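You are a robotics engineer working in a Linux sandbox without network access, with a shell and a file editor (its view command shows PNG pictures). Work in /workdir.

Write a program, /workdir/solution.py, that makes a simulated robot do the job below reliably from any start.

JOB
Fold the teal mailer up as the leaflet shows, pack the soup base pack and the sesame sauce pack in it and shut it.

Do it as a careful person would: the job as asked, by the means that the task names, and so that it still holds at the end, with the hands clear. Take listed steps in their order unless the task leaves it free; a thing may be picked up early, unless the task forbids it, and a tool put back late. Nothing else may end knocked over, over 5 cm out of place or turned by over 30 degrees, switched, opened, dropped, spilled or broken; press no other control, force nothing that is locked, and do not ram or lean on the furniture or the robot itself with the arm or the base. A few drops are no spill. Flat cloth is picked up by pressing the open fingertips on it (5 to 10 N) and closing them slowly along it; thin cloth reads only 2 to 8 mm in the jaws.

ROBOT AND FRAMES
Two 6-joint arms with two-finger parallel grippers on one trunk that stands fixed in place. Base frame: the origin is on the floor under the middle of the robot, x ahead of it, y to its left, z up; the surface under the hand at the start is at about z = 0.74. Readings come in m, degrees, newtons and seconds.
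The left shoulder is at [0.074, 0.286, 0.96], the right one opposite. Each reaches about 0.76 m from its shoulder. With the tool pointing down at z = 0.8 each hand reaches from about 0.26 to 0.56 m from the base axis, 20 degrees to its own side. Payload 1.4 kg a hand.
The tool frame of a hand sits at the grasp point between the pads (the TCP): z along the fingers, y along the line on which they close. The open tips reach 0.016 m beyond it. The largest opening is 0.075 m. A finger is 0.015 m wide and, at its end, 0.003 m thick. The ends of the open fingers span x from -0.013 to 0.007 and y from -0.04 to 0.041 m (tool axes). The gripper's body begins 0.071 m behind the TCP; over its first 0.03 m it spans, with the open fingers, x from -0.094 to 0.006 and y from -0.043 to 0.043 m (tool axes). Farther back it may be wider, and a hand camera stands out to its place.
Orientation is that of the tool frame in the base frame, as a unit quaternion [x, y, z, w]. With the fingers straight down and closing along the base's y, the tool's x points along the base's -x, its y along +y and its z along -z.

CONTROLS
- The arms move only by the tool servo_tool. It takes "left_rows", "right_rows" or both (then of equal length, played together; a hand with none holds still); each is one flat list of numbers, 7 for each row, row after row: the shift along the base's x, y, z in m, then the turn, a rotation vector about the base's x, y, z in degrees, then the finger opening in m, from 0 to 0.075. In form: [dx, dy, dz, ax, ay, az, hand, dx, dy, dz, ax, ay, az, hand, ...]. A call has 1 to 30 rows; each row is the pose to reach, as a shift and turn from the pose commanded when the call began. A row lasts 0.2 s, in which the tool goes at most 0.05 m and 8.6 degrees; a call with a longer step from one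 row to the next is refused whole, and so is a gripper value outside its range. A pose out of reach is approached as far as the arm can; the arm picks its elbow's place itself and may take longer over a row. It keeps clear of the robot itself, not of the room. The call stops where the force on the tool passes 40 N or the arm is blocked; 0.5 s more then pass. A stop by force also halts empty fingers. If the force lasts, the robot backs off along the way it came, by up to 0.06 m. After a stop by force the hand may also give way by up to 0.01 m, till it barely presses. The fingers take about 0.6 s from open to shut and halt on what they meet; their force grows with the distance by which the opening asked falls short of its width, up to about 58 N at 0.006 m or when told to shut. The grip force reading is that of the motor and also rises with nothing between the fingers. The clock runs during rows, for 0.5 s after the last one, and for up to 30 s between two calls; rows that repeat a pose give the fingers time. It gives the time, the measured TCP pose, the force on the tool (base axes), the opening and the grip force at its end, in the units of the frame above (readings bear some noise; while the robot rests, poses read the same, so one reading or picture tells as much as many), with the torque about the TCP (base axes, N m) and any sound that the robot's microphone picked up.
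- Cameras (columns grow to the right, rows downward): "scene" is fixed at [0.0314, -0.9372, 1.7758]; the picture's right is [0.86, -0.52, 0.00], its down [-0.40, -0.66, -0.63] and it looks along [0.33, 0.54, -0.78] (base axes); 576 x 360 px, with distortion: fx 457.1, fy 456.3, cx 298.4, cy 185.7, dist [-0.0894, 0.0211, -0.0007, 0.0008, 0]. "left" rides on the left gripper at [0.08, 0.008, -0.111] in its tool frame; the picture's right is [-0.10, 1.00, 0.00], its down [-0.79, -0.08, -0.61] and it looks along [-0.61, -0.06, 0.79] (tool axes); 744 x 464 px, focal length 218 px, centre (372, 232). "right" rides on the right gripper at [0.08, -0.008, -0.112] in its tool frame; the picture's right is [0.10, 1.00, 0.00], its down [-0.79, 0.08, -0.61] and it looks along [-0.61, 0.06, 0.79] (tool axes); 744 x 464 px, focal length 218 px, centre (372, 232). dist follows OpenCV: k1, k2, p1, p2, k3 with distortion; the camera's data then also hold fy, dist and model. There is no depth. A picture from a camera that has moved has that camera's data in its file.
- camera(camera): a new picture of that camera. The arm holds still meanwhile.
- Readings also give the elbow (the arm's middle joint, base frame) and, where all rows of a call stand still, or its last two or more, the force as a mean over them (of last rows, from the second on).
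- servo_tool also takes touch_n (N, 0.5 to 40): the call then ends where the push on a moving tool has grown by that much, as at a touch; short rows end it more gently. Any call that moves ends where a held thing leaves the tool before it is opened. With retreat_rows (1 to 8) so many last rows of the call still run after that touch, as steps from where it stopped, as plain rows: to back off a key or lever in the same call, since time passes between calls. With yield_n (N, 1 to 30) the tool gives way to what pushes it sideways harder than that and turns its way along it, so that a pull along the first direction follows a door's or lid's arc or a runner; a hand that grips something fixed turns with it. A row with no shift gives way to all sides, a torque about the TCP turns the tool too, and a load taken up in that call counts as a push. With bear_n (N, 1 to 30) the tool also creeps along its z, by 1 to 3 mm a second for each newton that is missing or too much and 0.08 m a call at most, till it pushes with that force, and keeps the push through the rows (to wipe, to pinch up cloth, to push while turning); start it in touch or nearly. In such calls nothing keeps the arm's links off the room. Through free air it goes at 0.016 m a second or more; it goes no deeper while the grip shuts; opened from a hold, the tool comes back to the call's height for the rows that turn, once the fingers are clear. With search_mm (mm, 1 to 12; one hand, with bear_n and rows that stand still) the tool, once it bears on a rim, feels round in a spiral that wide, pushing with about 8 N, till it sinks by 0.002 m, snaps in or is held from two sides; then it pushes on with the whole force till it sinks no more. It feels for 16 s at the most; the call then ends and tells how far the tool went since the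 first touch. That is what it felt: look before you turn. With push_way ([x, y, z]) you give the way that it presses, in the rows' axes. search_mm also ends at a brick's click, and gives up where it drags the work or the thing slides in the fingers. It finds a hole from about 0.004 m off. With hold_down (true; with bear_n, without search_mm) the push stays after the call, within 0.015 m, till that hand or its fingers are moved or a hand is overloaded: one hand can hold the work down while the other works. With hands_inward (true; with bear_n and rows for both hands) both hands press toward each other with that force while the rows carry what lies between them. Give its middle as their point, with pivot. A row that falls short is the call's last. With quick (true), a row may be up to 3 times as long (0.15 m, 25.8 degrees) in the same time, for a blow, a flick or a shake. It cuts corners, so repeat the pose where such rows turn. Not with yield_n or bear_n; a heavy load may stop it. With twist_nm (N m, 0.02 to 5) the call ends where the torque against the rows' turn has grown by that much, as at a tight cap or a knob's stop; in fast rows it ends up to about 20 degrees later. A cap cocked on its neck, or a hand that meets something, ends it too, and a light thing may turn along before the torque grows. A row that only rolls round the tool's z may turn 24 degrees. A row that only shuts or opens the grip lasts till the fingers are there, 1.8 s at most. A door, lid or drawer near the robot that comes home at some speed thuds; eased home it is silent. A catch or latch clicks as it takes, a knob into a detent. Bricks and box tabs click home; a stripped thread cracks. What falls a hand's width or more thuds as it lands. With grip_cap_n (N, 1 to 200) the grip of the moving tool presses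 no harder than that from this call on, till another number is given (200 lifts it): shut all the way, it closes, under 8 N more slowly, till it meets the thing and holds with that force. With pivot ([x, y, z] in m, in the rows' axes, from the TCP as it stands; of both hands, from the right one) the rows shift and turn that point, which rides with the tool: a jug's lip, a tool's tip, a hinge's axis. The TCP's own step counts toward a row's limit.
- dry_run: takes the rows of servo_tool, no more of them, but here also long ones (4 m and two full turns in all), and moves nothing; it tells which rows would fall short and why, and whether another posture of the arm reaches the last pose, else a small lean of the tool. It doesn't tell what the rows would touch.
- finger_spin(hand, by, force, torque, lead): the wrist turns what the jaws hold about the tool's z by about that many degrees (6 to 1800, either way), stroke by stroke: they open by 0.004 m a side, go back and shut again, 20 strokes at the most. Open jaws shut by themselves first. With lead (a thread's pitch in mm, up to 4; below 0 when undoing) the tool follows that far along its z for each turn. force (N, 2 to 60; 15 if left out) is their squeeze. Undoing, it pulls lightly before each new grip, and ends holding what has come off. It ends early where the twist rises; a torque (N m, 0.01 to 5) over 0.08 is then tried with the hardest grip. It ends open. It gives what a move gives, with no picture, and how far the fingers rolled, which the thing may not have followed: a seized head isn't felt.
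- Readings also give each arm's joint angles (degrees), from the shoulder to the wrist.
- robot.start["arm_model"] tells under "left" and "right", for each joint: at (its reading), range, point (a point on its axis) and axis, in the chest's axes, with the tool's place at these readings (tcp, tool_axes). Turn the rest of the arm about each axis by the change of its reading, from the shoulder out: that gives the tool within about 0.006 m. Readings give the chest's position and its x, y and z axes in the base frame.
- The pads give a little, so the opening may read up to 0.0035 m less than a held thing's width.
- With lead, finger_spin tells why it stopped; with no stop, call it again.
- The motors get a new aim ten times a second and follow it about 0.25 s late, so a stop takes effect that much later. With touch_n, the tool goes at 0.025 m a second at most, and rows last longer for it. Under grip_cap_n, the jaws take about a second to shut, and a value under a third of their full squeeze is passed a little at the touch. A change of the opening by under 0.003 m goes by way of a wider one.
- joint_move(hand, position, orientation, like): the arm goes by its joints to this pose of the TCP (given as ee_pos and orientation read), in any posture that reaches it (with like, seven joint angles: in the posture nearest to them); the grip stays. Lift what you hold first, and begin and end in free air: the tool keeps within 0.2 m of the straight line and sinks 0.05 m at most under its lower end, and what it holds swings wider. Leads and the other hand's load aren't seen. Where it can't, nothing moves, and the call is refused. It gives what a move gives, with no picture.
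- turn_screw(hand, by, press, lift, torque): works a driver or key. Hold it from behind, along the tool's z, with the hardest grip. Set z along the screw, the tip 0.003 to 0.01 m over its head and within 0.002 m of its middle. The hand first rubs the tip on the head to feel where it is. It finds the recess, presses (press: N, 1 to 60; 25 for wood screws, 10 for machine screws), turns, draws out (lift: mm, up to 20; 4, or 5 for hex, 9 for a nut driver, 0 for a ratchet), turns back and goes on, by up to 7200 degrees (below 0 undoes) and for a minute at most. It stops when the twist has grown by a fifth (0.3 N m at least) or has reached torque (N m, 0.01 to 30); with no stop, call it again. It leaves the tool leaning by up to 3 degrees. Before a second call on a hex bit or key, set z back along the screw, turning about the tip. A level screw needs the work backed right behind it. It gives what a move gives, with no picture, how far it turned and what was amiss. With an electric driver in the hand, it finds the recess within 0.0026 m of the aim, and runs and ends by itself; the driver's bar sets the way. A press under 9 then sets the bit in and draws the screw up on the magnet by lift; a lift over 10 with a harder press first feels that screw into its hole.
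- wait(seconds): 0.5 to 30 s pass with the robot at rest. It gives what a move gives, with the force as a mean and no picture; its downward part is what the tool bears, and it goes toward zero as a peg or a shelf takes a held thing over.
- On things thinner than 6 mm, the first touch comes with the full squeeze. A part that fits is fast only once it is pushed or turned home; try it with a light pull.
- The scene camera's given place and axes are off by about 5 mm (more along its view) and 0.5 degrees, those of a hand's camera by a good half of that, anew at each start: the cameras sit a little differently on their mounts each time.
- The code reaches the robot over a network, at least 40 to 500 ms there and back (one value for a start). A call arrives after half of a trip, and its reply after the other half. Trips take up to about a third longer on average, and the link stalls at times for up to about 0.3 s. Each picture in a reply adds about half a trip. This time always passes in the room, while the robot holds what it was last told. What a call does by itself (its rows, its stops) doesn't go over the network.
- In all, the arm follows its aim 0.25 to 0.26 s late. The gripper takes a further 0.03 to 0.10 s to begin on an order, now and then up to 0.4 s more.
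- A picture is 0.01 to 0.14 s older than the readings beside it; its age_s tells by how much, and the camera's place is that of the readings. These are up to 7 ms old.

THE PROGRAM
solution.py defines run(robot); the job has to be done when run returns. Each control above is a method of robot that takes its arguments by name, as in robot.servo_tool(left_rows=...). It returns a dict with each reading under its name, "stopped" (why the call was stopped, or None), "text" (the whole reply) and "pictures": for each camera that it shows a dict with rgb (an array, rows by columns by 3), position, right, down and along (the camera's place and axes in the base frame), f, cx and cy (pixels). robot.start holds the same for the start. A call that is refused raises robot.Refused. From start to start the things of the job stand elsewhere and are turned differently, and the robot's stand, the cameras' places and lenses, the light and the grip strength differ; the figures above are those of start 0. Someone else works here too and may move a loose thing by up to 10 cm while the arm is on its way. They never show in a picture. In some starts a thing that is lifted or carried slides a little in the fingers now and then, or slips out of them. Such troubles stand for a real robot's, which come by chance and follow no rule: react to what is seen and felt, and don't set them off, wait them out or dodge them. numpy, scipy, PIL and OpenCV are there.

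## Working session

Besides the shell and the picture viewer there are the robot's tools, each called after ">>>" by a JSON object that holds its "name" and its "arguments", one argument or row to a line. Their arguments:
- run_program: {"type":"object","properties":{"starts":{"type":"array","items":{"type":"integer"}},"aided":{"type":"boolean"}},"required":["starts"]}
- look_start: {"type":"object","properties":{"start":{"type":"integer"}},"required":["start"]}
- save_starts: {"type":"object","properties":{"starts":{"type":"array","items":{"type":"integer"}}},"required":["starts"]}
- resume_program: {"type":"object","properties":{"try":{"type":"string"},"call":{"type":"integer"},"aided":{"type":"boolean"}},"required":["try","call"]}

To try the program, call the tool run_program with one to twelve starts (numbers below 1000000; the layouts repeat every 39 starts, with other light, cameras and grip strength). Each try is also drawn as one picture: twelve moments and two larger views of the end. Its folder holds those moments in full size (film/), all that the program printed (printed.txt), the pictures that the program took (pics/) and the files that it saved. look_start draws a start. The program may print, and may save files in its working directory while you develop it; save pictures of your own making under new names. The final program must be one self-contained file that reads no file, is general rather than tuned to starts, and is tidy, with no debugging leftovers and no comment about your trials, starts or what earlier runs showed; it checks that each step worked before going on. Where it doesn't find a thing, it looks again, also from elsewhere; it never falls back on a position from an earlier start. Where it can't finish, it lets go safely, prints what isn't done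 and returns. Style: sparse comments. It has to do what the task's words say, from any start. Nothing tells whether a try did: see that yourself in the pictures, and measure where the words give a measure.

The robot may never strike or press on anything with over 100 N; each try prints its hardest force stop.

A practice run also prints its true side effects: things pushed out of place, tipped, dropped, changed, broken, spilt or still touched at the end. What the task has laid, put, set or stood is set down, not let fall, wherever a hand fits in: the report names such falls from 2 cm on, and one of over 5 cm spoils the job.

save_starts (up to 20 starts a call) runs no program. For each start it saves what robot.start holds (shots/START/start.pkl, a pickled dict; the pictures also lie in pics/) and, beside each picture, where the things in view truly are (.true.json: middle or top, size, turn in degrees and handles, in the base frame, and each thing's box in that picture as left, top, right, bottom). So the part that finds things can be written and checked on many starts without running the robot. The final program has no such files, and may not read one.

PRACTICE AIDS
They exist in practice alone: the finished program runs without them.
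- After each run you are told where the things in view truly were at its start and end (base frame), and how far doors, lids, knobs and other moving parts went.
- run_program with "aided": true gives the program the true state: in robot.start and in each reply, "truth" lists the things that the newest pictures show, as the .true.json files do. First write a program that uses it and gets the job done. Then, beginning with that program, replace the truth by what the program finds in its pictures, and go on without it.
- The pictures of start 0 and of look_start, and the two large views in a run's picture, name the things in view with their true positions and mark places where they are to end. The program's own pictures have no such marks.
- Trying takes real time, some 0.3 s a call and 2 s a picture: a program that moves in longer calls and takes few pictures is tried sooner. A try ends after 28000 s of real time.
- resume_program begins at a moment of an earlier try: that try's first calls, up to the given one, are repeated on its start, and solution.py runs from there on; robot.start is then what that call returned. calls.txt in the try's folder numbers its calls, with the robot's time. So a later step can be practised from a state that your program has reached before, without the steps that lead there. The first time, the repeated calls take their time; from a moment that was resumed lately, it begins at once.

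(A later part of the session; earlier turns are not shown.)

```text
truly, parts that move: teal mailer right outer wall turns from 90 (shut) to 0 (open) degrees: -0 at the start, -0 to 90.4 on the way, 89.6 at the end; teal mailer right wall top turns from 90 (shut) to 0 (open) degrees: -0 at the start, -0 to 97.6 on the way, 80.8 at the end; teal mailer right inner wall turns from 90 (shut) to 0 (open) degrees: -0 at the start, -0 to 109.2 on the way, 98.4 at the end; teal mailer right back ear turns from 90 (shut) to 0 (open) degrees: 0 at the start, -1.3 to 141.5 on the way, 89.5 at the end; teal mailer right front ear turns from 90 (shut) to 0 (open) degrees: -0 at the start, -11.6 to 149 on the way, 89.4 at the end; teal mailer back wall turns from 90 (shut) to 0 (open) degrees: -0 at the start, -0 to 91.3 on the way, 91.3 at the end; teal mailer right lid wing turns from 90 (shut) to 0 (open) degrees: 0 at the start, -0.4 to 151.7 on the way, 89 at the end; teal mailer front wall turns from 90 (shut) to 0 (open) degrees: 0 at the start, 0 to 142 on the way, 83.7 at the end

start 270: the program ran to its end; ended at 1121 s after 578 calls; force stops 0; side effects: none; picture: runs/083_start270/film.png
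truly, at the start (base frame, m): teal mailer middle [0.369, -0.209, 0.741], turned -101.0 degrees; soup base pack middle [0.314, 0.03, 0.748], turned -154.0 degrees; teal mailer inside top [0.373, -0.209, 0.743], turned -101.0 degrees; sesame sauce pack middle [0.597, -0.008, 0.748], turned 52.0 degrees; teal mailer front wall middle [0.29, -0.194, 0.741], turned to 0.0 degrees (shut 90.0, open 0.0); teal mailer right front ear middle [0.271, -0.3, 0.741], turned to -0.0 degrees (shut 90.0, open 0.0); teal mailer right outer wall middle [0.347, -0.325, 0.741], turned to -0.0 degrees (shut 90.0, open 0.0); teal mailer right wall top middle [0.341, -0.357, 0.741], turned to -0.0 degrees (shut 90.0, open 0.0); teal mailer back wall middle [0.449, -0.224, 0.741], turned to -0.0 degrees (shut 90.0, open 0.0); teal mailer right back ear middle [0.427, -0.329, 0.741], turned to 0.0 degrees (shut 90.0, open 0.0); teal mailer left front ear middle [0.311, -0.088, 0.741], turned to -0.0 degrees (shut 90.0, open 0.0); teal mailer right inner wall middle [0.335, -0.388, 0.741], turned to -0.0 degrees (shut 90.0, open 0.0); teal mailer left outer wall middle [0.391, -0.093, 0.741], turned to -0.0 degrees (shut 90.0, open 0.0); teal mailer left wall top middle [0.397, -0.06, 0.741], turned to -0.0 degrees (shut 90.0, open 0.0); teal mailer left back ear middle [0.467, -0.118, 0.741], turned to 0.0 degrees (shut 90.0, open 0.0); teal mailer lid middle [0.527, -0.238, 0.741], turned to -0.0 degrees (shut 90.0, open 0.0)
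truly, at the end (base frame, m): teal mailer right wall top middle [0.406, -0.138, 0.801], turned to 79.8 degrees (shut 90.0, open 0.0); teal mailer left wall top middle [0.429, 0.031, 0.801], turned to 80.8 degrees (shut 90.0, open 0.0); teal mailer left front ear middle [0.397, 0.035, 0.772], turned to 89.4 degrees (shut 90.0, open 0.0); teal mailer right front ear middle [0.374, -0.134, 0.772], turned to 89.4 degrees (shut 90.0, open 0.0); teal mailer right lid wing middle [0.408, -0.129, 0.777], turned to 93.0 degrees (shut 90.0, open 0.0); teal mailer right inner wall middle [0.406, -0.134, 0.773], turned to 99.4 degrees (shut 90.0, open 0.0); teal mailer right outer wall middle [0.405, -0.142, 0.771], turned to 89.6 degrees (shut 90.0, open 0.0); teal mailer left lid wing middle [0.429, 0.023, 0.777], turned to 89.0 degrees (shut 90.0, open 0.0); teal mailer left inner wall middle [0.429, 0.027, 0.773], turned to 98.4 degrees (shut 90.0, open 0.0); teal mailer left outer wall middle [0.43, 0.034, 0.771], turned to 89.6 degrees (shut 90.0, open 0.0); teal mailer lid middle [0.418, -0.054, 0.798], turned to 91.4 degrees (shut 90.0, open 0.0); teal mailer front wall middle [0.363, -0.046, 0.77], turned to 83.3 degrees (shut 90.0, open 0.0); teal mailer tuck flap middle [0.369, -0.047, 0.77], turned to 88.0 degrees (shut 90.0, open 0.0); teal mailer back wall middle [0.468, -0.061, 0.771], turned to 91.3 degrees (shut 90.0, open 0.0)
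truly, parts that move: teal mailer front wall turns from 90 (shut) to 0 (open) degrees: 0 at the start, 0 to 142.8 on the way, 83.3 at the end; teal mailer right front ear turns from 90 (shut) to 0 (open) degrees: -0 at the start, -13.2 to 147.8 on the way, 89.4 at the end; teal mailer right outer wall turns from 90 (shut) to 0 (open) degrees: -0 at the start, -0 to 90.4 on the way, 89.6 at the end; teal mailer right wall top turns from 90 (shut) to 0 (open) degrees: -0 at the start, -0.1 to 98.2 on the way, 79.8 at the end; teal mailer back wall turns from 90 (shut) to 0 (open) degrees: -0 at the start, -0 to 91.3 on the way, 91.3 at the end; teal mailer right back ear turns from 90 (shut) to 0 (open) degrees: 0 at the start, -1 to 145.1 on the way, 89.5 at the end; teal mailer left front ear turns from 90 (shut) to 0 (open) degrees: -0 at the start, -13.2 to 145.9 on the way, 89.4 at the end; teal mailer right inner wall turns from 90 (shut) to 0 (open) degrees: -0 at the start, -0 to 111.7 on the way, 99.4 at the end
```

```bash
cd /workdir && ls && ./lb 83 236 238 | sed -E 's/\{[^}]*\}//g; s/\[L[^]]*tilt2[0-9]\]//g' | head -150
```

```text
cal.pkl
comp.py
dev.py
devcal.pkl
dry.py
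ed.py
fake.py
faults.py
finals
fits.pkl
flat.py
fp.py
gaps.py
half.npy
held.pkl
hits.pkl
kin.py
lay.py
lb
lib.py
lidstat.py
ll
mk.py
mkcal.py
near.py
o1.txt
o2.txt
old
old2
packs.pkl
pics
pk.py
pkt.py
pr.py
prim.py
rl.py
runs
scan.py
shots
show.py
solution.py
src
src0.py
start0
t1.py
tools.py
top.py
tr.py
v
start236 11:calibrate 90:pick 109:pick <!! 114 ['stopped in row 3 (left hand): force on tool passed its limit at 40 N (readings are from aft> <stopped in row 3 (left hand): force on tool passed its limit at 40 N (readings are from after stop);> 128:pick 145:pick . . . 200:calibrate 270:front  297:crease  314:drag  332:back  348:drag 365:ears1  385:ears-1  408:side1 *  440:side-1 *  473:pack_i 473:pick 498:pack_i 498:pick 525:tuck  550:wing1  579:wing-1  608:lid <!! 615 ['stopped in row 11 (right hand): held thing left tool; commanded pose is now measured one']>  <DONE 632 time 1183.0 cpu 65>
start238 11:calibrate 89:pick 109:pick . <!! 135 ['stopped in row 2 (left hand): force on tool passed its limit at 40 N (readings are from aft> <stopped in row 2 (left hand): force on tool passed its limit at 40 N (readings are from after stop);> . . . . 183:calibrate 254:front  285:crease  304:back  320:drag 337:ears1  357:ears-1  380:side1 *  414:side-1 *  446:pack_i 446:pick <soup base pack lies elsewhere> 461:pack_i 461:pick 487:pack_i 487:pick 512:tuck  537:wing1  566:drag 583:wing-1  611:lid  <DONE 632 time 1292.8 cpu 63>
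```

```bash
cd /workdir && cat lb ll tr.py; wc -l src/*.py
```

```text
#!/usr/bin/env python3
"""brief logs: lb RUN [starts]"""
import sys,glob,re
r=sys.argv[1]; ds=[f'runs/{int(r):03d}_start{s}' for s in sys.argv[2:]] or sorted(glob.glob(f'runs/{int(r):03d}_*'),key=lambda d:int(d.split('start')[1]))
for d in ds:
    out=[]
    for l in open(d+'/log.txt').read().split('\n'):
        if not l.strip() or 'gauge' in l or 'back_off' in l: continue
        if m:=re.match(r'\s+look(\d+) (\d+) (\S+) (?:err\((\S+)\))?(.*) q ([\d. ]*)(tilt\d+)?',l):
            e=max(abs(float(x)) for x in m[4].split(',')) if m[4] else 0; q=[float(x) for x in m[6].split()]
            if e>3 or len(q)!=1 or min(q)<0.62 or (m[7] and int(m[7][4:])>3): out.append(f'[L{m[1]} {m[3]} e{m[4]} {m[5].strip()} q{m[6].strip()} {m[7] or ""}]')
            else:
                new=dict(re.findall(r'(\S+)=(\S+)',m[5])); ch=' '.join(f'{k}={v}' for k,v in new.items() if abs(int(v.split('(')[0])-int(old.get(k,'0').split('(')[0]))>12)
                old=new
                if ch: out.append('{'+ch+'}')
        elif m:=re.match(r'(\d+) t\d+ (\w+) ?(\S*)',l):
            if m[2]=='calibrate': old={}
            if m[2]=='put_down': continue
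            out.append('.' if m[2]=='shove' else f"{m[1]}:{m[2].split('_')[-1] if m[2] not in ('crease_front','pack_in') else m[2][:6]}{m[3] if m[3] in ('1','-1') else ''}")
        elif 'misfit' in l:
            if float(l.split()[-1])>3: out.append('mis'+l.split()[-1])
        elif 'heard: click' in l and len(l)<32: out.append('*')
        else: out.append('<'+re.sub(r'PRINT Trying to [^:]*: | hand out of reach, approached as far as the arm can|the ','',l.strip())[:100]+'>')
        old=locals().get('old',{})
    print(d[9:],' '.join(out))
#!/bin/bash
# ll [RUN] [START...]
cd /workdir; r=$(ls runs | tail -1 | cut -c1-3); [ $# -gt 0 ] && { [ $1 != - ] && r=$1; shift; }
if [ $# -gt 0 ]; then ds=$(for s in "$@"; do echo runs/${r}_start$s; done); else ds=$(ls -d runs/${r}_*); fi
for d in $ds; do echo "== $d"; cat $d/log.txt; done
"""tr.py RUN START FROM TO: trace of calls in the box frame"""
from src0 import *
r,s,a,b=map(int,sys.argv[1:5])
def short(k): return ''.join(w[0] for w in k.split()) + k[-1] if ' ' in k else k[0] + k[-1] if k[-1] in '+-' else k[:2]
f=lambda v:','.join(f'{x:.0f}' for x in v); last={}
for c in calls(r,s):
    if a<=c['n']<=b:
        B,o=Mailer(c['mailer']).frame(); out=[]; T=dict(c['truth'][0])
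        for h in c['hands']:
            G,P=Pose(*c['goal'][h]),Pose(*c['pose'][h]); tip=lambda P:B.T@(P.p+P.R@TIP-o)
            out.append(f"{h[0]}({f(tip(P))}) m({f(tip(P)-tip(G))}) F({f(B.T@c['reply'][h+'_wrist_force'])}) o{P.opening:.0f}")
        if 'x' in T and c['gauge']:
            z=c['gauge'][0]+c['gauge'][1]*complex(T['x'],T['y']); d=B.T@(vec(z.real,z.imag,0)-o); T.update(x=d[0],y=d[1],yaw=wrap(T['yaw']+np.angle(c['gauge'][1],deg=True)-c['mailer']['yaw']))
        ch={k:v for k,v in T.items() if abs(v-last.get(k,0))>1.8}; last.update(ch)
        print(c['n'],c['at'][0].split(':')[0][:7],*out,'|',*[f'{short(k)}={v:.0f}' for k,v in ch.items()],c['truth'][1] if len(sys.argv)>5 else '')
  248 src/a_arm.py
  117 src/b_mailer.py
  150 src/c_motion.py
  181 src/d_sight.py
  196 src/e_room.py
  169 src/f_eyes.py
  451 src/h_folds.py
  207 src/i_table.py
  161 src/j_job.py
 1880 total
```

```bash
cd /workdir && cat src/a_arm.py src/c_motion.py src/i_table.py
```

```text
"""Folds a roll-end mailer with two arms, packs two packs in it and shuts it.

Lengths are in mm and angles in degrees. The world frame is the base frame lowered to the table top.
The box frame sits under the middle of the box's floor: x to its right side, y toward its lid, z up.
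"""
import re
from collections import namedtuple
from contextlib import suppress
from functools import partial
from itertools import product

import cv2
import numpy as np
from scipy.optimize import least_squares
from scipy.spatial import ConvexHull
from scipy.spatial.transform import Rotation

TABLE = np.array([0.0, 0.0, 740.0])
SIDE = {"left": 1, "right": -1}
HAND = {1: "right", -1: "left"}
OTHER = {"left": "right", "right": "left"}
DOWN = np.diag([-1.0, 1.0, -1.0])
WIDE = 75.0
SHELF = 165.0  # front edge of the plate that carries the arms
TIP = np.array([1.5, 0.0, 16.0])
NO_FORCE = np.zeros(3)

# A pose of the tool, its opening, and the force and torque that the fingertips are to put on what they touch.
Pose = namedtuple("Pose", "p R opening force torque", defaults=(0.0, NO_FORCE, NO_FORCE))


class Failed(Exception):
    """A step could not be done."""


def vec(*values):
    return np.array(values, float)


def unit(v):
    v = np.asarray(v, float)
    return v / (np.linalg.norm(v, axis=-1, keepdims=True) + 1e-12)


def sin(deg):
    return np.sin(np.radians(deg))


def cos(deg):
    return np.cos(np.radians(deg))


def heading(v):
    return np.degrees(np.arctan2(v[1], v[0]))


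def spin(deg):
    return np.exp(1j * np.radians(deg))


def flatten(points):
    """Points of the table are complex numbers x + iy."""
    return points[..., 0] + 1j * points[..., 1]


def raised(z, height):
    return np.stack(np.broadcast_arrays(np.real(z), np.imag(z), height), -1)


SHELF_EDGE = raised(SHELF + 1j * np.arange(-330, 331, 20), vec(65, 100, 135)[:, None]).reshape(-1, 3)


def wrap(deg, period=360.0):
    return (deg + period / 2) % period - period / 2


def rot(axis, deg):
    i, j = {"x": (1, 2), "y": (2, 0), "z": (0, 1)}[axis]
    R = np.eye(3)
    R[i, i] = R[j, j] = cos(deg)
    R[j, i] = sin(deg)
    R[i, j] = -R[j, i]
    return R


def turn(rotvec):
    return cv2.Rodrigues(np.radians(np.asarray(rotvec, float)))[0]


def rotvec(R):
    return Rotation.from_matrix(R).as_rotvec(degrees=True)


def block(middle, half):
    return vec(*middle) + vec(*half) * [(x, y, z) for x in (-1, 1) for y in (-1, 1) for z in (-1, 1)]


def facing(along, camera):
    """The tool's orientation with its fingers along one direction and its camera toward another."""
    z, y = unit(along), unit(np.cross(along, camera))
    return np.array([np.cross(y, z), y, z]).T


def tip_at(point, R, opening=0.0, force=NO_FORCE):
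    return Pose(vec(*point) - R @ TIP, R, opening, vec(*force))


def backed(pose, distance):
    return pose._replace(p=pose.p - distance * pose.R[:, 2])


def blend(a, b, t):
    return Pose(*(x + t * (y - x) for x, y in zip(a, b)))._replace(R=turn(t * rotvec(b.R @ a.R.T)) @ a.R)


def stride(a, b, step, swing):
    """How many steps of this length and turn lie between two poses."""
    return max(np.linalg.norm(b.p - a.p) / step, np.linalg.norm(rotvec(b.R @ a.R.T)) / swing)


class Arm:
    """Kinematics of one arm, and the errors between its readings and its true pose."""

    LIMITS = vec((-148, 173), (-88, 118), (22, 175), (-88, 88), (2, 178), (-118, 118))
    UPPER, FORE, BEND, DROP = 264.0, np.hypot(245, 60), heading((245, 60)), 74.0
    HAND = vec(44, 0, 166.3)
    STIFFNESS = vec(80, 80, 80, 10, 10, 10)
    MASSES = ((1, 1.47, (0, 0, 130)), (2, 0.98, (-54, 0, 122)), (3, 0.47, (6, 0, -57)),
              (4, 0.4, (0, 0, 0)), (5, 0.6, (-10, 0, -70)))
    SAG = vec(0.04, 0.04, 0.16, 0.35, 0.85, 0.85)
    # Spread of the errors: joint zeros, sag, the arm's seat (shift, tilt), the camera's seat (shift, turn).
    SPREAD = np.r_[2, 2, 2, 4, 2, 3, 0.04, 0.08, 0.2, 0.2, 6, 6, 5, 0.5, 0.7, 2, 2, 2, 0.2, 0.2, 0.2]

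    def __init__(self, name):
        self.name, self.side = name, SIDE[name]
        self.seat = vec(60, 300 * self.side, 220)
        self.errors = np.zeros(len(self.SPREAD))
        self.mount = (vec(80, 7.85 * self.side, -111.6),
                      rot("z", 180 + 5.65 * self.side) @ rot("y", 37.73) @ rot("z", -90))

    def chain(self, q):
        s = self.side
        links = ((2, -s, 0, self.seat), (1, 1, 0, (20, 0, 0)), (1, 1, 0, (0, 0, self.UPPER)),
                 (1, 1, 180, (-60, 0, 245)), (0, s, 90, (0, 0, -self.DROP)), (2, s, 0, (0, 0, 0)))
        p, R, points, axes, frames = np.zeros(3), np.eye(3), [], [], []
        for angle, (axis, sign, zero, offset) in zip(q, links):
            p = p + R @ offset
            R = R @ rot("xyz"[axis], sign * (angle - zero))
            points.append(p)
            axes.append(sign * R[:, axis])
            frames.append(R)
        R = R @ DOWN
        return p + R @ self.HAND, R, np.array(points), np.array(axes), frames

    def solve(self, p, R):
        """Joint angles at which the tool reads as this pose; if it is too far, the elbow passes its limit."""
        wrist = p - R @ self.HAND - self.seat
        out, M = flatten(wrist), R @ DOWN
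        x_axis, y_axis, z_axis = (flatten(M[..., k]) * np.abs(out) / out for k in range(3))
        pitch, roll = heading((M[..., 2, 2], z_axis.real)), heading((y_axis.imag, x_axis.imag))
        lean = -np.degrees(np.arcsin(np.clip(z_axis.imag, -1, 1)))
        r, z = np.abs(out) - 20 + self.DROP * sin(pitch), wrist[..., 2] + self.DROP * cos(pitch)
        c = (r * r + z * z - self.UPPER ** 2 - self.FORE ** 2) / (2 * self.UPPER * self.FORE)
        fold = np.degrees(np.arccos(np.clip(c, -1, 0.99))) - 100 * np.maximum(c - 0.99, 0)
        shoulder = heading((z, r)) - heading((self.UPPER + self.FORE * cos(fold), self.FORE * sin(fold)))
        elbow = fold + self.BEND
        return np.stack([-self.side * np.angle(out, deg=True), shoulder, elbow, 180 + pitch - shoulder - elbow,
                         90 + self.side * lean, self.side * roll], -1)

    def slack(self, q):
        return np.minimum(q - self.LIMITS[:, 0], self.LIMITS[:, 1] - q).min(-1)

    def limited(self, q):
        inside = np.clip(q, *self.LIMITS.T)
        inside[1] -= (inside[2] - q[2]) / 2
        return inside

    def torques(self, q, force, torque):
        p, R, points, axes, _ = self.chain(q)
        return np.cross(axes, p + R @ TIP - points) @ force / 1000 + axes @ torque

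    def weight(self, q):
        _, _, points, axes, frames = self.chain(q)
        torques = np.zeros(6)
        for k, mass, centre in self.MASSES:
            arm = (points[k] + frames[k] @ centre - points)[:k + 1]
            torques[:k + 1] -= 0.00981 * mass * (axes[:k + 1, 0] * arm[:, 1] - axes[:k + 1, 1] * arm[:, 0])
        return torques

    def tool(self, q, push=None, errors=None):
        """True pose of the tool at these joint readings."""
        e = self.errors if errors is None else errors
        load = self.weight(q) - (self.torques(q, *push) if np.any(push) else 0)
        p, R = self.chain(q + e[:6] + (self.SAG + np.r_[0, e[6:10], 0]) * load)[:2]
        tilt = turn((e[13], e[14], 0))
        return self.seat + e[10:13] + tilt @ (p - self.seat), tilt @ R

    def camera(self, q, push=None, errors=None):
        e = self.errors if errors is None else errors
        p, R = self.tool(q, push, e)
        return p + R @ (self.mount[0] + e[15:18]), R @ turn(e[18:21]) @ self.mount[1]

    def joints(self, pose):
        """Joint readings at which the tool truly has this pose."""
        p, R = pose.p, pose.R
        for _ in range(3):
            q = self.solve(p, R)
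            (read_p, read_R), (true_p, true_R) = self.chain(q)[:2], self.tool(q, pose[3:])
            p, R = pose.p + read_p - true_p, pose.R @ true_R.T @ read_R
        return self.solve(p, R)

    def aim(self, pose):
        """Joint command that brings the soft arm to this pose while it pushes with the pose's force."""
        q = self.joints(pose)
        return q + np.degrees(self.torques(q, *pose[3:]) / self.STIFFNESS)

    def parts(self, pose):
        """Corners of convex blocks that hold the camera, the gripper, the wrist, the fingers and the arm's links."""
        _, _, joints, _, frames = self.chain(self.solve(pose.p, pose.R))
        half = pose.opening / 2
        blade = vec(*((x, half + y, z) for z, back, thick in ((16, -4, 3), (-52, -78, 25))
                      for x in (7, back) for y in (0, thick)))
        hand = [block((88, 8 * self.side, -122), (22, 22, 22)), block((-44, 0, -70), (51, max(46, half + 26), 22)),
                block((-44, 0, -145), (40, 40, 55)), blade, blade * (1, -1, 1)]
        cube = block((0, 0, 0), (45, 45, 45))
        links = [np.r_[a + cube @ frame.T, b + cube @ frame.T]
                 for a, b, frame in zip(joints[1:4], joints[2:], frames[1:])]
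        return [pose.p + part @ pose.R.T for part in hand] + links

    def clearance(self, pose, points, floor=0.0):
        """How far the hand and arm keep from these points and above this level."""
        parts = self.parts(pose)
        planes = (ConvexHull(part).equations for part in parts)
        return min(np.concatenate(parts)[:, 2].min() - floor,
                   *((e[:, :3] @ points.T + e[:, 3:]).max(0).min() for e in planes))

    def sweep(self, a, b):
        """Poses from a to b that keep the fingertips on a line and turn the wrist's joints evenly."""
        qa, qb = self.solve(a.p, a.R), self.solve(b.p, b.R)
        wide = np.linalg.norm(rotvec(b.R @ a.R.T)) > 25
        poses = []
        for t in np.linspace(0, 1, int(np.abs(qb - qa).max() / 13) + 2)[1:-1] if wide else ():
            q, tip = qa + t * (qb - qa), (1 - t) * (a.p + a.R @ TIP) + t * (b.p + b.R @ TIP)
            R = even = self.chain(q)[1]
            for _ in range(3):
                R = rot("z", self.side * (q[0] - self.solve(tip - R @ TIP, R)[0])) @ even
            poses.append(blend(a, b, t)._replace(p=tip - R @ TIP, R=R))
        return poses + [b]


class Hands:
    """Moves both hands through true world poses."""

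    def __init__(self, robot):
        self.robot, self.reply, self.carrying, self.heard = robot, robot.start, False, ""
        self.arms = {name: Arm(name) for name in SIDE}
        self.sent, self.goal, self.trim, self.arrivals, self.resting = {}, {}, {}, {}, 0.0
        for name in SIDE:
            self.forget(name, min(WIDE, self.opening(name)))

    def read(self, name):
        return Pose(1000 * np.array(self.reply[name + "_ee_pos"]) - TABLE,
                    Rotation.from_quat(self.reply[name + "_orientation"]).as_matrix())

    def angles(self, name):
        return np.delete(np.array(self.reply[name + "_joint angles"], float), 2)

    def opening(self, name):
        return 1000 * self.reply[name + "_opening"]

    def pose(self, name):
        push = self.goal[name][3:]
        return Pose(*self.arms[name].tool(self.angles(name), push), self.opening(name), *push)

    def forget(self, name, opening):
        """Takes the pose that the hand has as the commanded one."""
        self.sent[name] = self.read(name)
        self.goal[name] = Pose(*self.arms[name].tool(self.angles(name)), opening)
        self.trim[name], self.arrivals[name] = np.zeros(3), 0

    def anchor(self, name):
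        """A stop leaves the commanded pose unsure. On average, moves through free air end on it."""
        self.arrivals[name] += 1
        self.sent[name] = blend(self.sent[name], self.read(name), 1 / self.arrivals[name])

    def plan(self, paths, step, swing):
        """Splits the hands' paths, waypoint by waypoint, into an equal number of short steps."""
        def steps(a, b):
            return max(stride(a, b, step, swing),
                       np.linalg.norm(b.force - a.force) / 2 + np.linalg.norm(b.torque - a.torque) / 0.3)

        plans = {name: [self.goal[name]] for name in paths}
        for k in range(max(map(len, paths.values()))):
            legs = {name: plans[name][-1:] + self.arms[name].sweep(plans[name][-1], path[min(k, len(path) - 1)])
                    for name, path in paths.items()}
            count = int(np.ceil(max(1, *((len(leg) - 1) * max(map(steps, leg, leg[1:])) for leg in legs.values()))))
            for name, leg in legs.items():
                for t in np.linspace(0, len(leg) - 1, count + 1)[1:-1]:
                    plans[name].append(blend(leg[int(t)], leg[int(t) + 1], t % 1))
                plans[name].append(leg[-1])
        return {name: plan[1:] for name, plan in plans.items()}

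    def rows(self, plans, step):
        """The command for each step of the plans, with more rows where a step would be too long for one."""
        rows = {name: [(self.sent[name], None)] for name in plans}
        for goals in zip(*plans.values()):
            steps = {}
            for name, goal in zip(plans, goals):
                arm = self.arms[name]
                q = arm.limited(arm.aim(goal._replace(p=goal.p + self.trim[name])))
                steps[name] = rows[name][-1][0], Pose(*arm.chain(q)[:2]), goal
            count = 1 + int(max(stride(a, b, min(48, 1.4 * step), 8.4) for a, b, _ in steps.values()))
            for name, (a, b, goal) in steps.items():
                rows[name] += [(blend(a, b, (k + 1) / count), goal) for k in range(count)]
        return {name: row[1:] for name, row in rows.items()}

    def move(self, paths, step=30.0, swing=7.0, rest=0, **options):
        """Plays a list of poses for each hand that is named."""
        for name, path in paths.items():
            if not self.reaches(name, path, -5):
                raise Failed(f"the {name} hand cannot reach that far")
        rows = self.rows({name: plan + plan[-1:] * rest for name, plan in self.plan(paths, step, swing).items()}, step)
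        bearing = {name: [goal] for name, goal in self.goal.items() if goal.force.any()}
        while any(rows.values()):
            if self.send({name: todo[:30] for name, todo in rows.items()}, options):
                rows = {name: todo[30:] for name, todo in rows.items()}
                continue
            let_go = re.search(r"row (\d+).*held thing left", self.reply["text"])
            if not let_go or self.carrying:
                raise Failed(self.reply["stopped"] or "a pose was out of reach")
            plans = {name: [goal for _, goal in todo[int(let_go[1]) - 1:]] for name, todo in rows.items()}
            count = max(map(len, plans.values()))
            rows = self.rows({**{name: goal * count for name, goal in bearing.items()}, **plans}, step)

    def go(self, name, *poses, **options):
        self.move({name: list(poses)}, **options)

    def grip(self, name, opening, rest=3, **options):
        self.go(name, self.goal[name]._replace(opening=opening), rest=rest, **options)

    def wait(self, seconds):
        self.reply = self.robot.wait(seconds=seconds)

    def come_to_rest(self):
        """Waits until the soft arms have stopped swinging."""
        for _ in range(8):
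            before, self.resting = self.resting, vec(*map(self.angles, SIDE))
            if np.abs(self.resting - before).max() < 0.25:
                break
            self.wait(0.5)

    def reaches(self, name, poses, margin):
        arm = self.arms[name]
        return all(arm.slack(arm.aim(pose)) > margin for pose in poses)

    def send(self, batch, options):
        flat = {}
        for name, rows in batch.items():
            p, R = self.sent[name][:2]
            flat[name + "_rows"] = [float(x) for row, goal in rows for x in
                                    (*(row.p - p) / 1000, *rotvec(row.R @ R.T), np.clip(goal.opening, 0, WIDE) / 1000)]
        self.reply = self.robot.servo_tool(**flat, **options)
        self.heard += "".join(re.findall("heard.*", self.reply["text"]))
        stopped = bool(self.reply["stopped"]) or "out of reach" in self.reply["text"]
        for name, rows in batch.items():
            self.sent[name], self.goal[name] = rows[-1]
        for name in SIDE if self.reply["stopped"] else batch if stopped else ():
            self.forget(name, self.goal[name].opening)
        return not stopped

    def miss(self, name):
        pose, goal = self.pose(name), self.goal[name]
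        return pose.p + pose.R @ TIP - goal.p - goal.R @ TIP

    def settle(self, name):
        """Works off what the joints' friction leaves of a move through free air."""
        for _ in range(3):
            if np.linalg.norm(self.miss(name)) < 1:
                break
            self.trim[name] = np.clip(self.trim[name] - 0.9 * self.miss(name), -6, 6)
            self.go(name, self.goal[name])

    def insist(self, name):
        """Pushes harder while the hand stays short of its goal."""
        for _ in range(2):
            goal = self.goal[name]
            if self.miss(name) @ unit(goal.force) < -4:
                self.go(name, goal._replace(force=1.3 * goal.force), step=6)

    def eased(self, name, pose):
        """The pose with no more force than the soft arm gives within its lead over the tool."""
        arm = self.arms[name]
        lead = np.linalg.norm(arm.chain(arm.aim(pose))[0] - arm.chain(arm.joints(pose))[0])
        return pose._replace(force=pose.force * min(1, 88 / lead))

    def rise(self, name, height):
        pose = Pose(*self.goal[name][:3])
        self.go(name, pose, pose._replace(p=pose.p + (0, 0, height)))


Grasp = namedtuple("Grasp", "hand flip tilt")


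def over(z, height, R, opening=0.0, push=0j, down=0.0):
    return tip_at((z.real, z.imag, height), R, opening, (push.real, push.imag, -down))


def nearer_hand(z):
    return "left" if z.imag > 0 else "right"


def taking(pack, grasp, height, opening=0.0):
    """The pose of a hand that takes the pack across its width and leans along it."""
    yaw = pack.yaw + grasp.flip
    place = pack.place - spin(yaw) * np.interp(grasp.tilt, (-22, -10, 20, 42), (-15, 0, 0, 22))
    return over(place, height, rot("z", yaw) @ rot("y", -grasp.tilt) @ DOWN, opening)


class Mover(Folder):
    """Moves the packs and the flat blank about on the table."""

    PARKED, LOW = -350, 34

    def __init__(self, robot):
        super().__init__(robot)
        self.table, self.packs, self.missed = None, {}, []

    def obstacles(self):
        points = [super().obstacles(), *(dots([raised(corners(pack), PACK_SIZE[2])]) for pack in self.packs.values())]
        if self.table:
            rim = Floorplan.cells()[self.table.clear == Floorplan.CELL][::4]
            points.append(raised(rim, 60))
        return np.concatenate(points)

    def peek(self, z, swing):
        """A view of a table point from well above."""
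        hand = nearer_hand(z)
        seat, bearing = flatten(self.arms[hand].seat), self.bearing(hand, z)
        distance, tilt = (np.interp(abs(z - seat), (200, 450, 700), values)
                          for values in ((270, 370, 500), (-12, 0, 25)))
        place = seat + distance * spin(bearing)
        R = rot("z", bearing + swing) @ rot("y", -tilt) @ DOWN
        self.approach(hand, over(complex(max(place.real, 260), place.imag), 200, R, WIDE))
        return self.view(hand)

    def find_packs(self):
        """Searches the table for the packs whose place is not known."""
        for shift in (0, -110, 110):
            lost = [name for name in PACK_IS_YELLOW if name not in self.packs]
            if lost:
                views = self.survey(shift)
                self.table = self.table or Floorplan(views, self.mailer)
            for name in lost:
                pack, whole = find_pack(views, name)
                for swing in (0, 40, -40):
                    if pack and not whole:
                        pack, whole = find_pack([self.peek(pack.place, swing)], name)
                if whole:
                    self.packs[name] = pack
        if len(self.packs) < len(PACK_IS_YELLOW):
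            raise Failed("a pack is nowhere to be seen")

    def bearing(self, hand, z):
        return np.angle(z - flatten(self.arms[hand].seat), deg=True)

    def from_packs(self, but=None):
        return Floorplan.distance(Floorplan.cover(corners(pack) for name, pack in self.packs.items() if name != but))

    def fits(self, hand, pose, from_packs):
        """Whether the hand gets down to this pose clear of box, table, robot, clutter and the other pack."""
        arm = self.arms[hand]
        if not self.reaches(hand, [pose, pose._replace(p=pose.p + (0, 0, 85))], 3):
            return False
        if self.locked and arm.clearance(pose._replace(p=pose.p + (0, 0, 15)), dots(self.mailer.polygons())) < 4:
            return False
        if arm.clearance(Pose(*arm.chain(arm.aim(pose))[:2], pose.opening), SHELF_EDGE, -np.inf) < 0:
            return False
        body = np.concatenate(arm.parts(pose)[:3])
        tips = pose.p + block((-6, 0, 4), (14, pose.opening / 2 + 7, 12)) @ pose.R.T
        points = np.r_[body, tips]
        z, height = flatten(points), points[:, 2]
        return (body[:, 2].min() > 6 and z[height < 140].real.min() > 170
                and Floorplan.read(self.table.clear, z - 0.45 * height).min() > 8
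                and Floorplan.read(from_packs, z[height < 24]).min() > 0)

    def grasps(self, hand, pack, from_packs, tilts=(8, 0, 20, -10, 30, -22, 42, -34)):
        options = (Grasp(hand, flip, tilt) for tilt in tilts for flip in
                   sorted((0, 180), key=lambda flip: abs(wrap(pack.yaw + flip - self.bearing(hand, pack.place)))))
        return (grasp for grasp in sorted(options, key=self.missed.count)
                if self.fits(hand, taking(pack, grasp, 5, WIDE), from_packs))

    def places(self, hand, from_packs):
        """Where the right hand may park a pack, or where the left one may leave it for the right; best first."""
        z, polygons = Floorplan.cells(), [flatten(polygon) for polygon in self.mailer.polygons()]
        margins = [self.table.on_table - 55, self.table.clear - 70, from_packs - 70, z.real - 250]
        for name in {hand, "right"}:
            margins.append(115 - np.abs(np.abs(z - flatten(self.arms[name].seat)) - 385))
        if hand == "right":
            margins += [Floorplan.distance(Floorplan.cover(polygons)) - 90, self.PARKED - 30 - z.imag]
        else:
            margins.append(Floorplan.distance(Floorplan.cover(polygons[:1])) - 35)
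        score = np.minimum(np.min(margins, 0), 25) - 0.05 * np.abs(z - (420 - 450j if hand == "right" else 380))
        for _ in range(6):
            place = z.flat[score.argmax()]
            score[np.abs(z - place) < 25] = -np.inf
            yield from (Pack(place, self.bearing(hand, place) + swing) for swing in (0, 45, -45, 90))

    def pick(self, name, grasp):
        """Looks at the pack from close above, grips it, and lifts it if it is held by its middle."""
        hand, expected = grasp.hand, self.packs.pop(name)
        self.missed.append(grasp)
        self.approach(hand, taking(expected, grasp, 90, WIDE))
        pack, whole = find_pack([self.view(hand)], name)
        if not whole:
            raise Failed(f"the {name} is not where it was")
        if abs(pack.place - expected.place) > 20 or abs(wrap(pack.yaw - expected.yaw, 180)) > 12:
            self.packs[name] = pack
            raise Failed(f"the {name} lies elsewhere")
        pack = pack._replace(yaw=expected.yaw + wrap(pack.yaw - expected.yaw, 180))
        self.go(hand, taking(pack, grasp, 32, WIDE))
        self.settle(hand)
        self.go(hand, taking(pack, grasp, 5, WIDE), step=10)
        self.grip(hand, 0, rest=5, grip_cap_n=12)
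        if grasp.tilt < 15 and not 28 < pack_end(self.view(hand), name, pack.place, -spin(pack.yaw + grasp.flip)) < 60:
            raise Failed(f"the {name} has been moved")
        self.carrying = True
        self.carry(hand, taking(pack, grasp, self.LOW))
        self.missed.clear()

    def carry(self, hand, *poses, step=20.0):
        for pose in poses:
            if abs(self.opening(hand) - PACK_SIZE[1]) > 8:
                raise Failed("the pack is not between the fingers")
            self.go(hand, pose, step=step)

    def let_go(self, hand, opening):
        self.carry(hand, self.goal[hand])
        self.carrying = False
        self.grip(hand, opening, grip_cap_n=200)

    def finger(self, hand, z, height, push=0j, down=0.0):
        """The pose of a shut hand that works on the table with its fingertips."""
        bearing = self.bearing(hand, z)
        lean = np.interp(abs(z - flatten(self.arms[hand].seat)), (400, 550, 680), (0, 24, 51))
        roll = np.clip(-90 * SIDE[hand] - np.interp(z.real, (290, 360), (bearing, 0)), -105, 105)
        return over(z, height, rot("z", bearing) @ rot("y", -lean) @ rot("z", roll) @ DOWN, 0.0, push, down)

    def rake(self, name):
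        """Draws a pack that no hand can take toward the nearer arm."""
        pack = self.packs.pop(name)
        hand = nearer_hand(pack.place)
        finger, out = partial(self.finger, hand), spin(self.bearing(hand, pack.place))
        beyond = ((corners(pack) - pack.place) / out).real.max() + 22
        start = next((z for z in pack.place + out * np.arange(beyond, -35, -4)
                      if self.reaches(hand, [finger(z, 3, down=3)], 0)
                      and Floorplan.read(self.table.clear, z) > 25), None)
        if start is None or reach(start) < 500:
            raise Failed(f"no hand can get at the {name}")
        self.approach(hand, finger(start - 80 * out, 70))
        self.go(hand, finger(start, 32))
        self.go(hand, finger(start, 3, down=3), finger(start - 120 * out, 3, -3 * out, 3), step=8)
        self.go(hand, finger(start - 115 * out, 5), finger(start - 115 * out, 80))

    def put_down(self, name, place, grasp):
        hand = grasp.hand
        self.carry(hand, taking(place, grasp, self.LOW))
        self.carry(hand, taking(place, grasp, 5), step=8)
        self.let_go(hand, WIDE)
        self.go(hand, taking(place, grasp, 90, WIDE))
        pack, whole = find_pack([self.view(hand)], name)
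        self.packs[name] = pack if whole else place

    def ferry(self, name):
        """Takes the pack one stage toward the free part of the table on the right."""
        from_packs = self.from_packs(name)
        for hand in sorted(("right", "left"), key=lambda hand: sum(grasp.hand == hand for grasp in self.missed) // 3):
            for grasp in self.grasps(hand, self.packs[name], from_packs):
                for place in self.places(hand, from_packs):
                    for putting in self.grasps(hand, place, from_packs, [grasp.tilt]):
                        self.pick(name, grasp)
                        return self.put_down(name, place, putting)
        self.rake(name)

    def pack_in(self, name, level):
        def inside(x, y, z, pitch=9.0, opening=0.0):
            return self.at((x, y, z), edgewise(1, grasp.tilt, pitch), opening)

        grasp = next(self.grasps("right", self.packs[name], self.from_packs(name), (8, 0, 20)), None)
        if not grasp:
            return self.ferry(name)
        self.pick(name, grasp)
        self.carry("right", inside(220, -25, self.LOW, 0), inside(160, -20, 80), inside(0, -13, 78))
        self.carry("right", inside(0, 3, 11 + PACK_SIZE[2] * level), step=8)
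        self.let_go("right", 62)
        self.go("right", inside(0, -13, 75, opening=62), inside(0, -30, 100, opening=62))

    def shove(self, track):
        hand = nearer_hand(track.mean())
        finger, ways = partial(self.finger, hand), np.gradient(track) / np.abs(np.gradient(track))
        self.approach(hand, finger(track[0], 35))
        self.go(hand, *(finger(track[0], height) for height in (6, 4, 2)), finger(track[0], 0, down=2), step=8)
        self.go(hand, *(finger(z, 0, 2 * way, 2) for z, way in zip(track[1:], ways[1:])), step=11)
        short = np.clip(-(flatten(self.miss(hand)) / ways[-1]).real, 0, 15)
        self.go(hand, finger(track[-1] + short * ways[-1], 0, 2 * ways[-1], 2), step=8, rest=2)
        self.go(hand, finger(track[-1] - 6 * ways[-1], 1), finger(track[-1] - 6 * ways[-1], 60))
```

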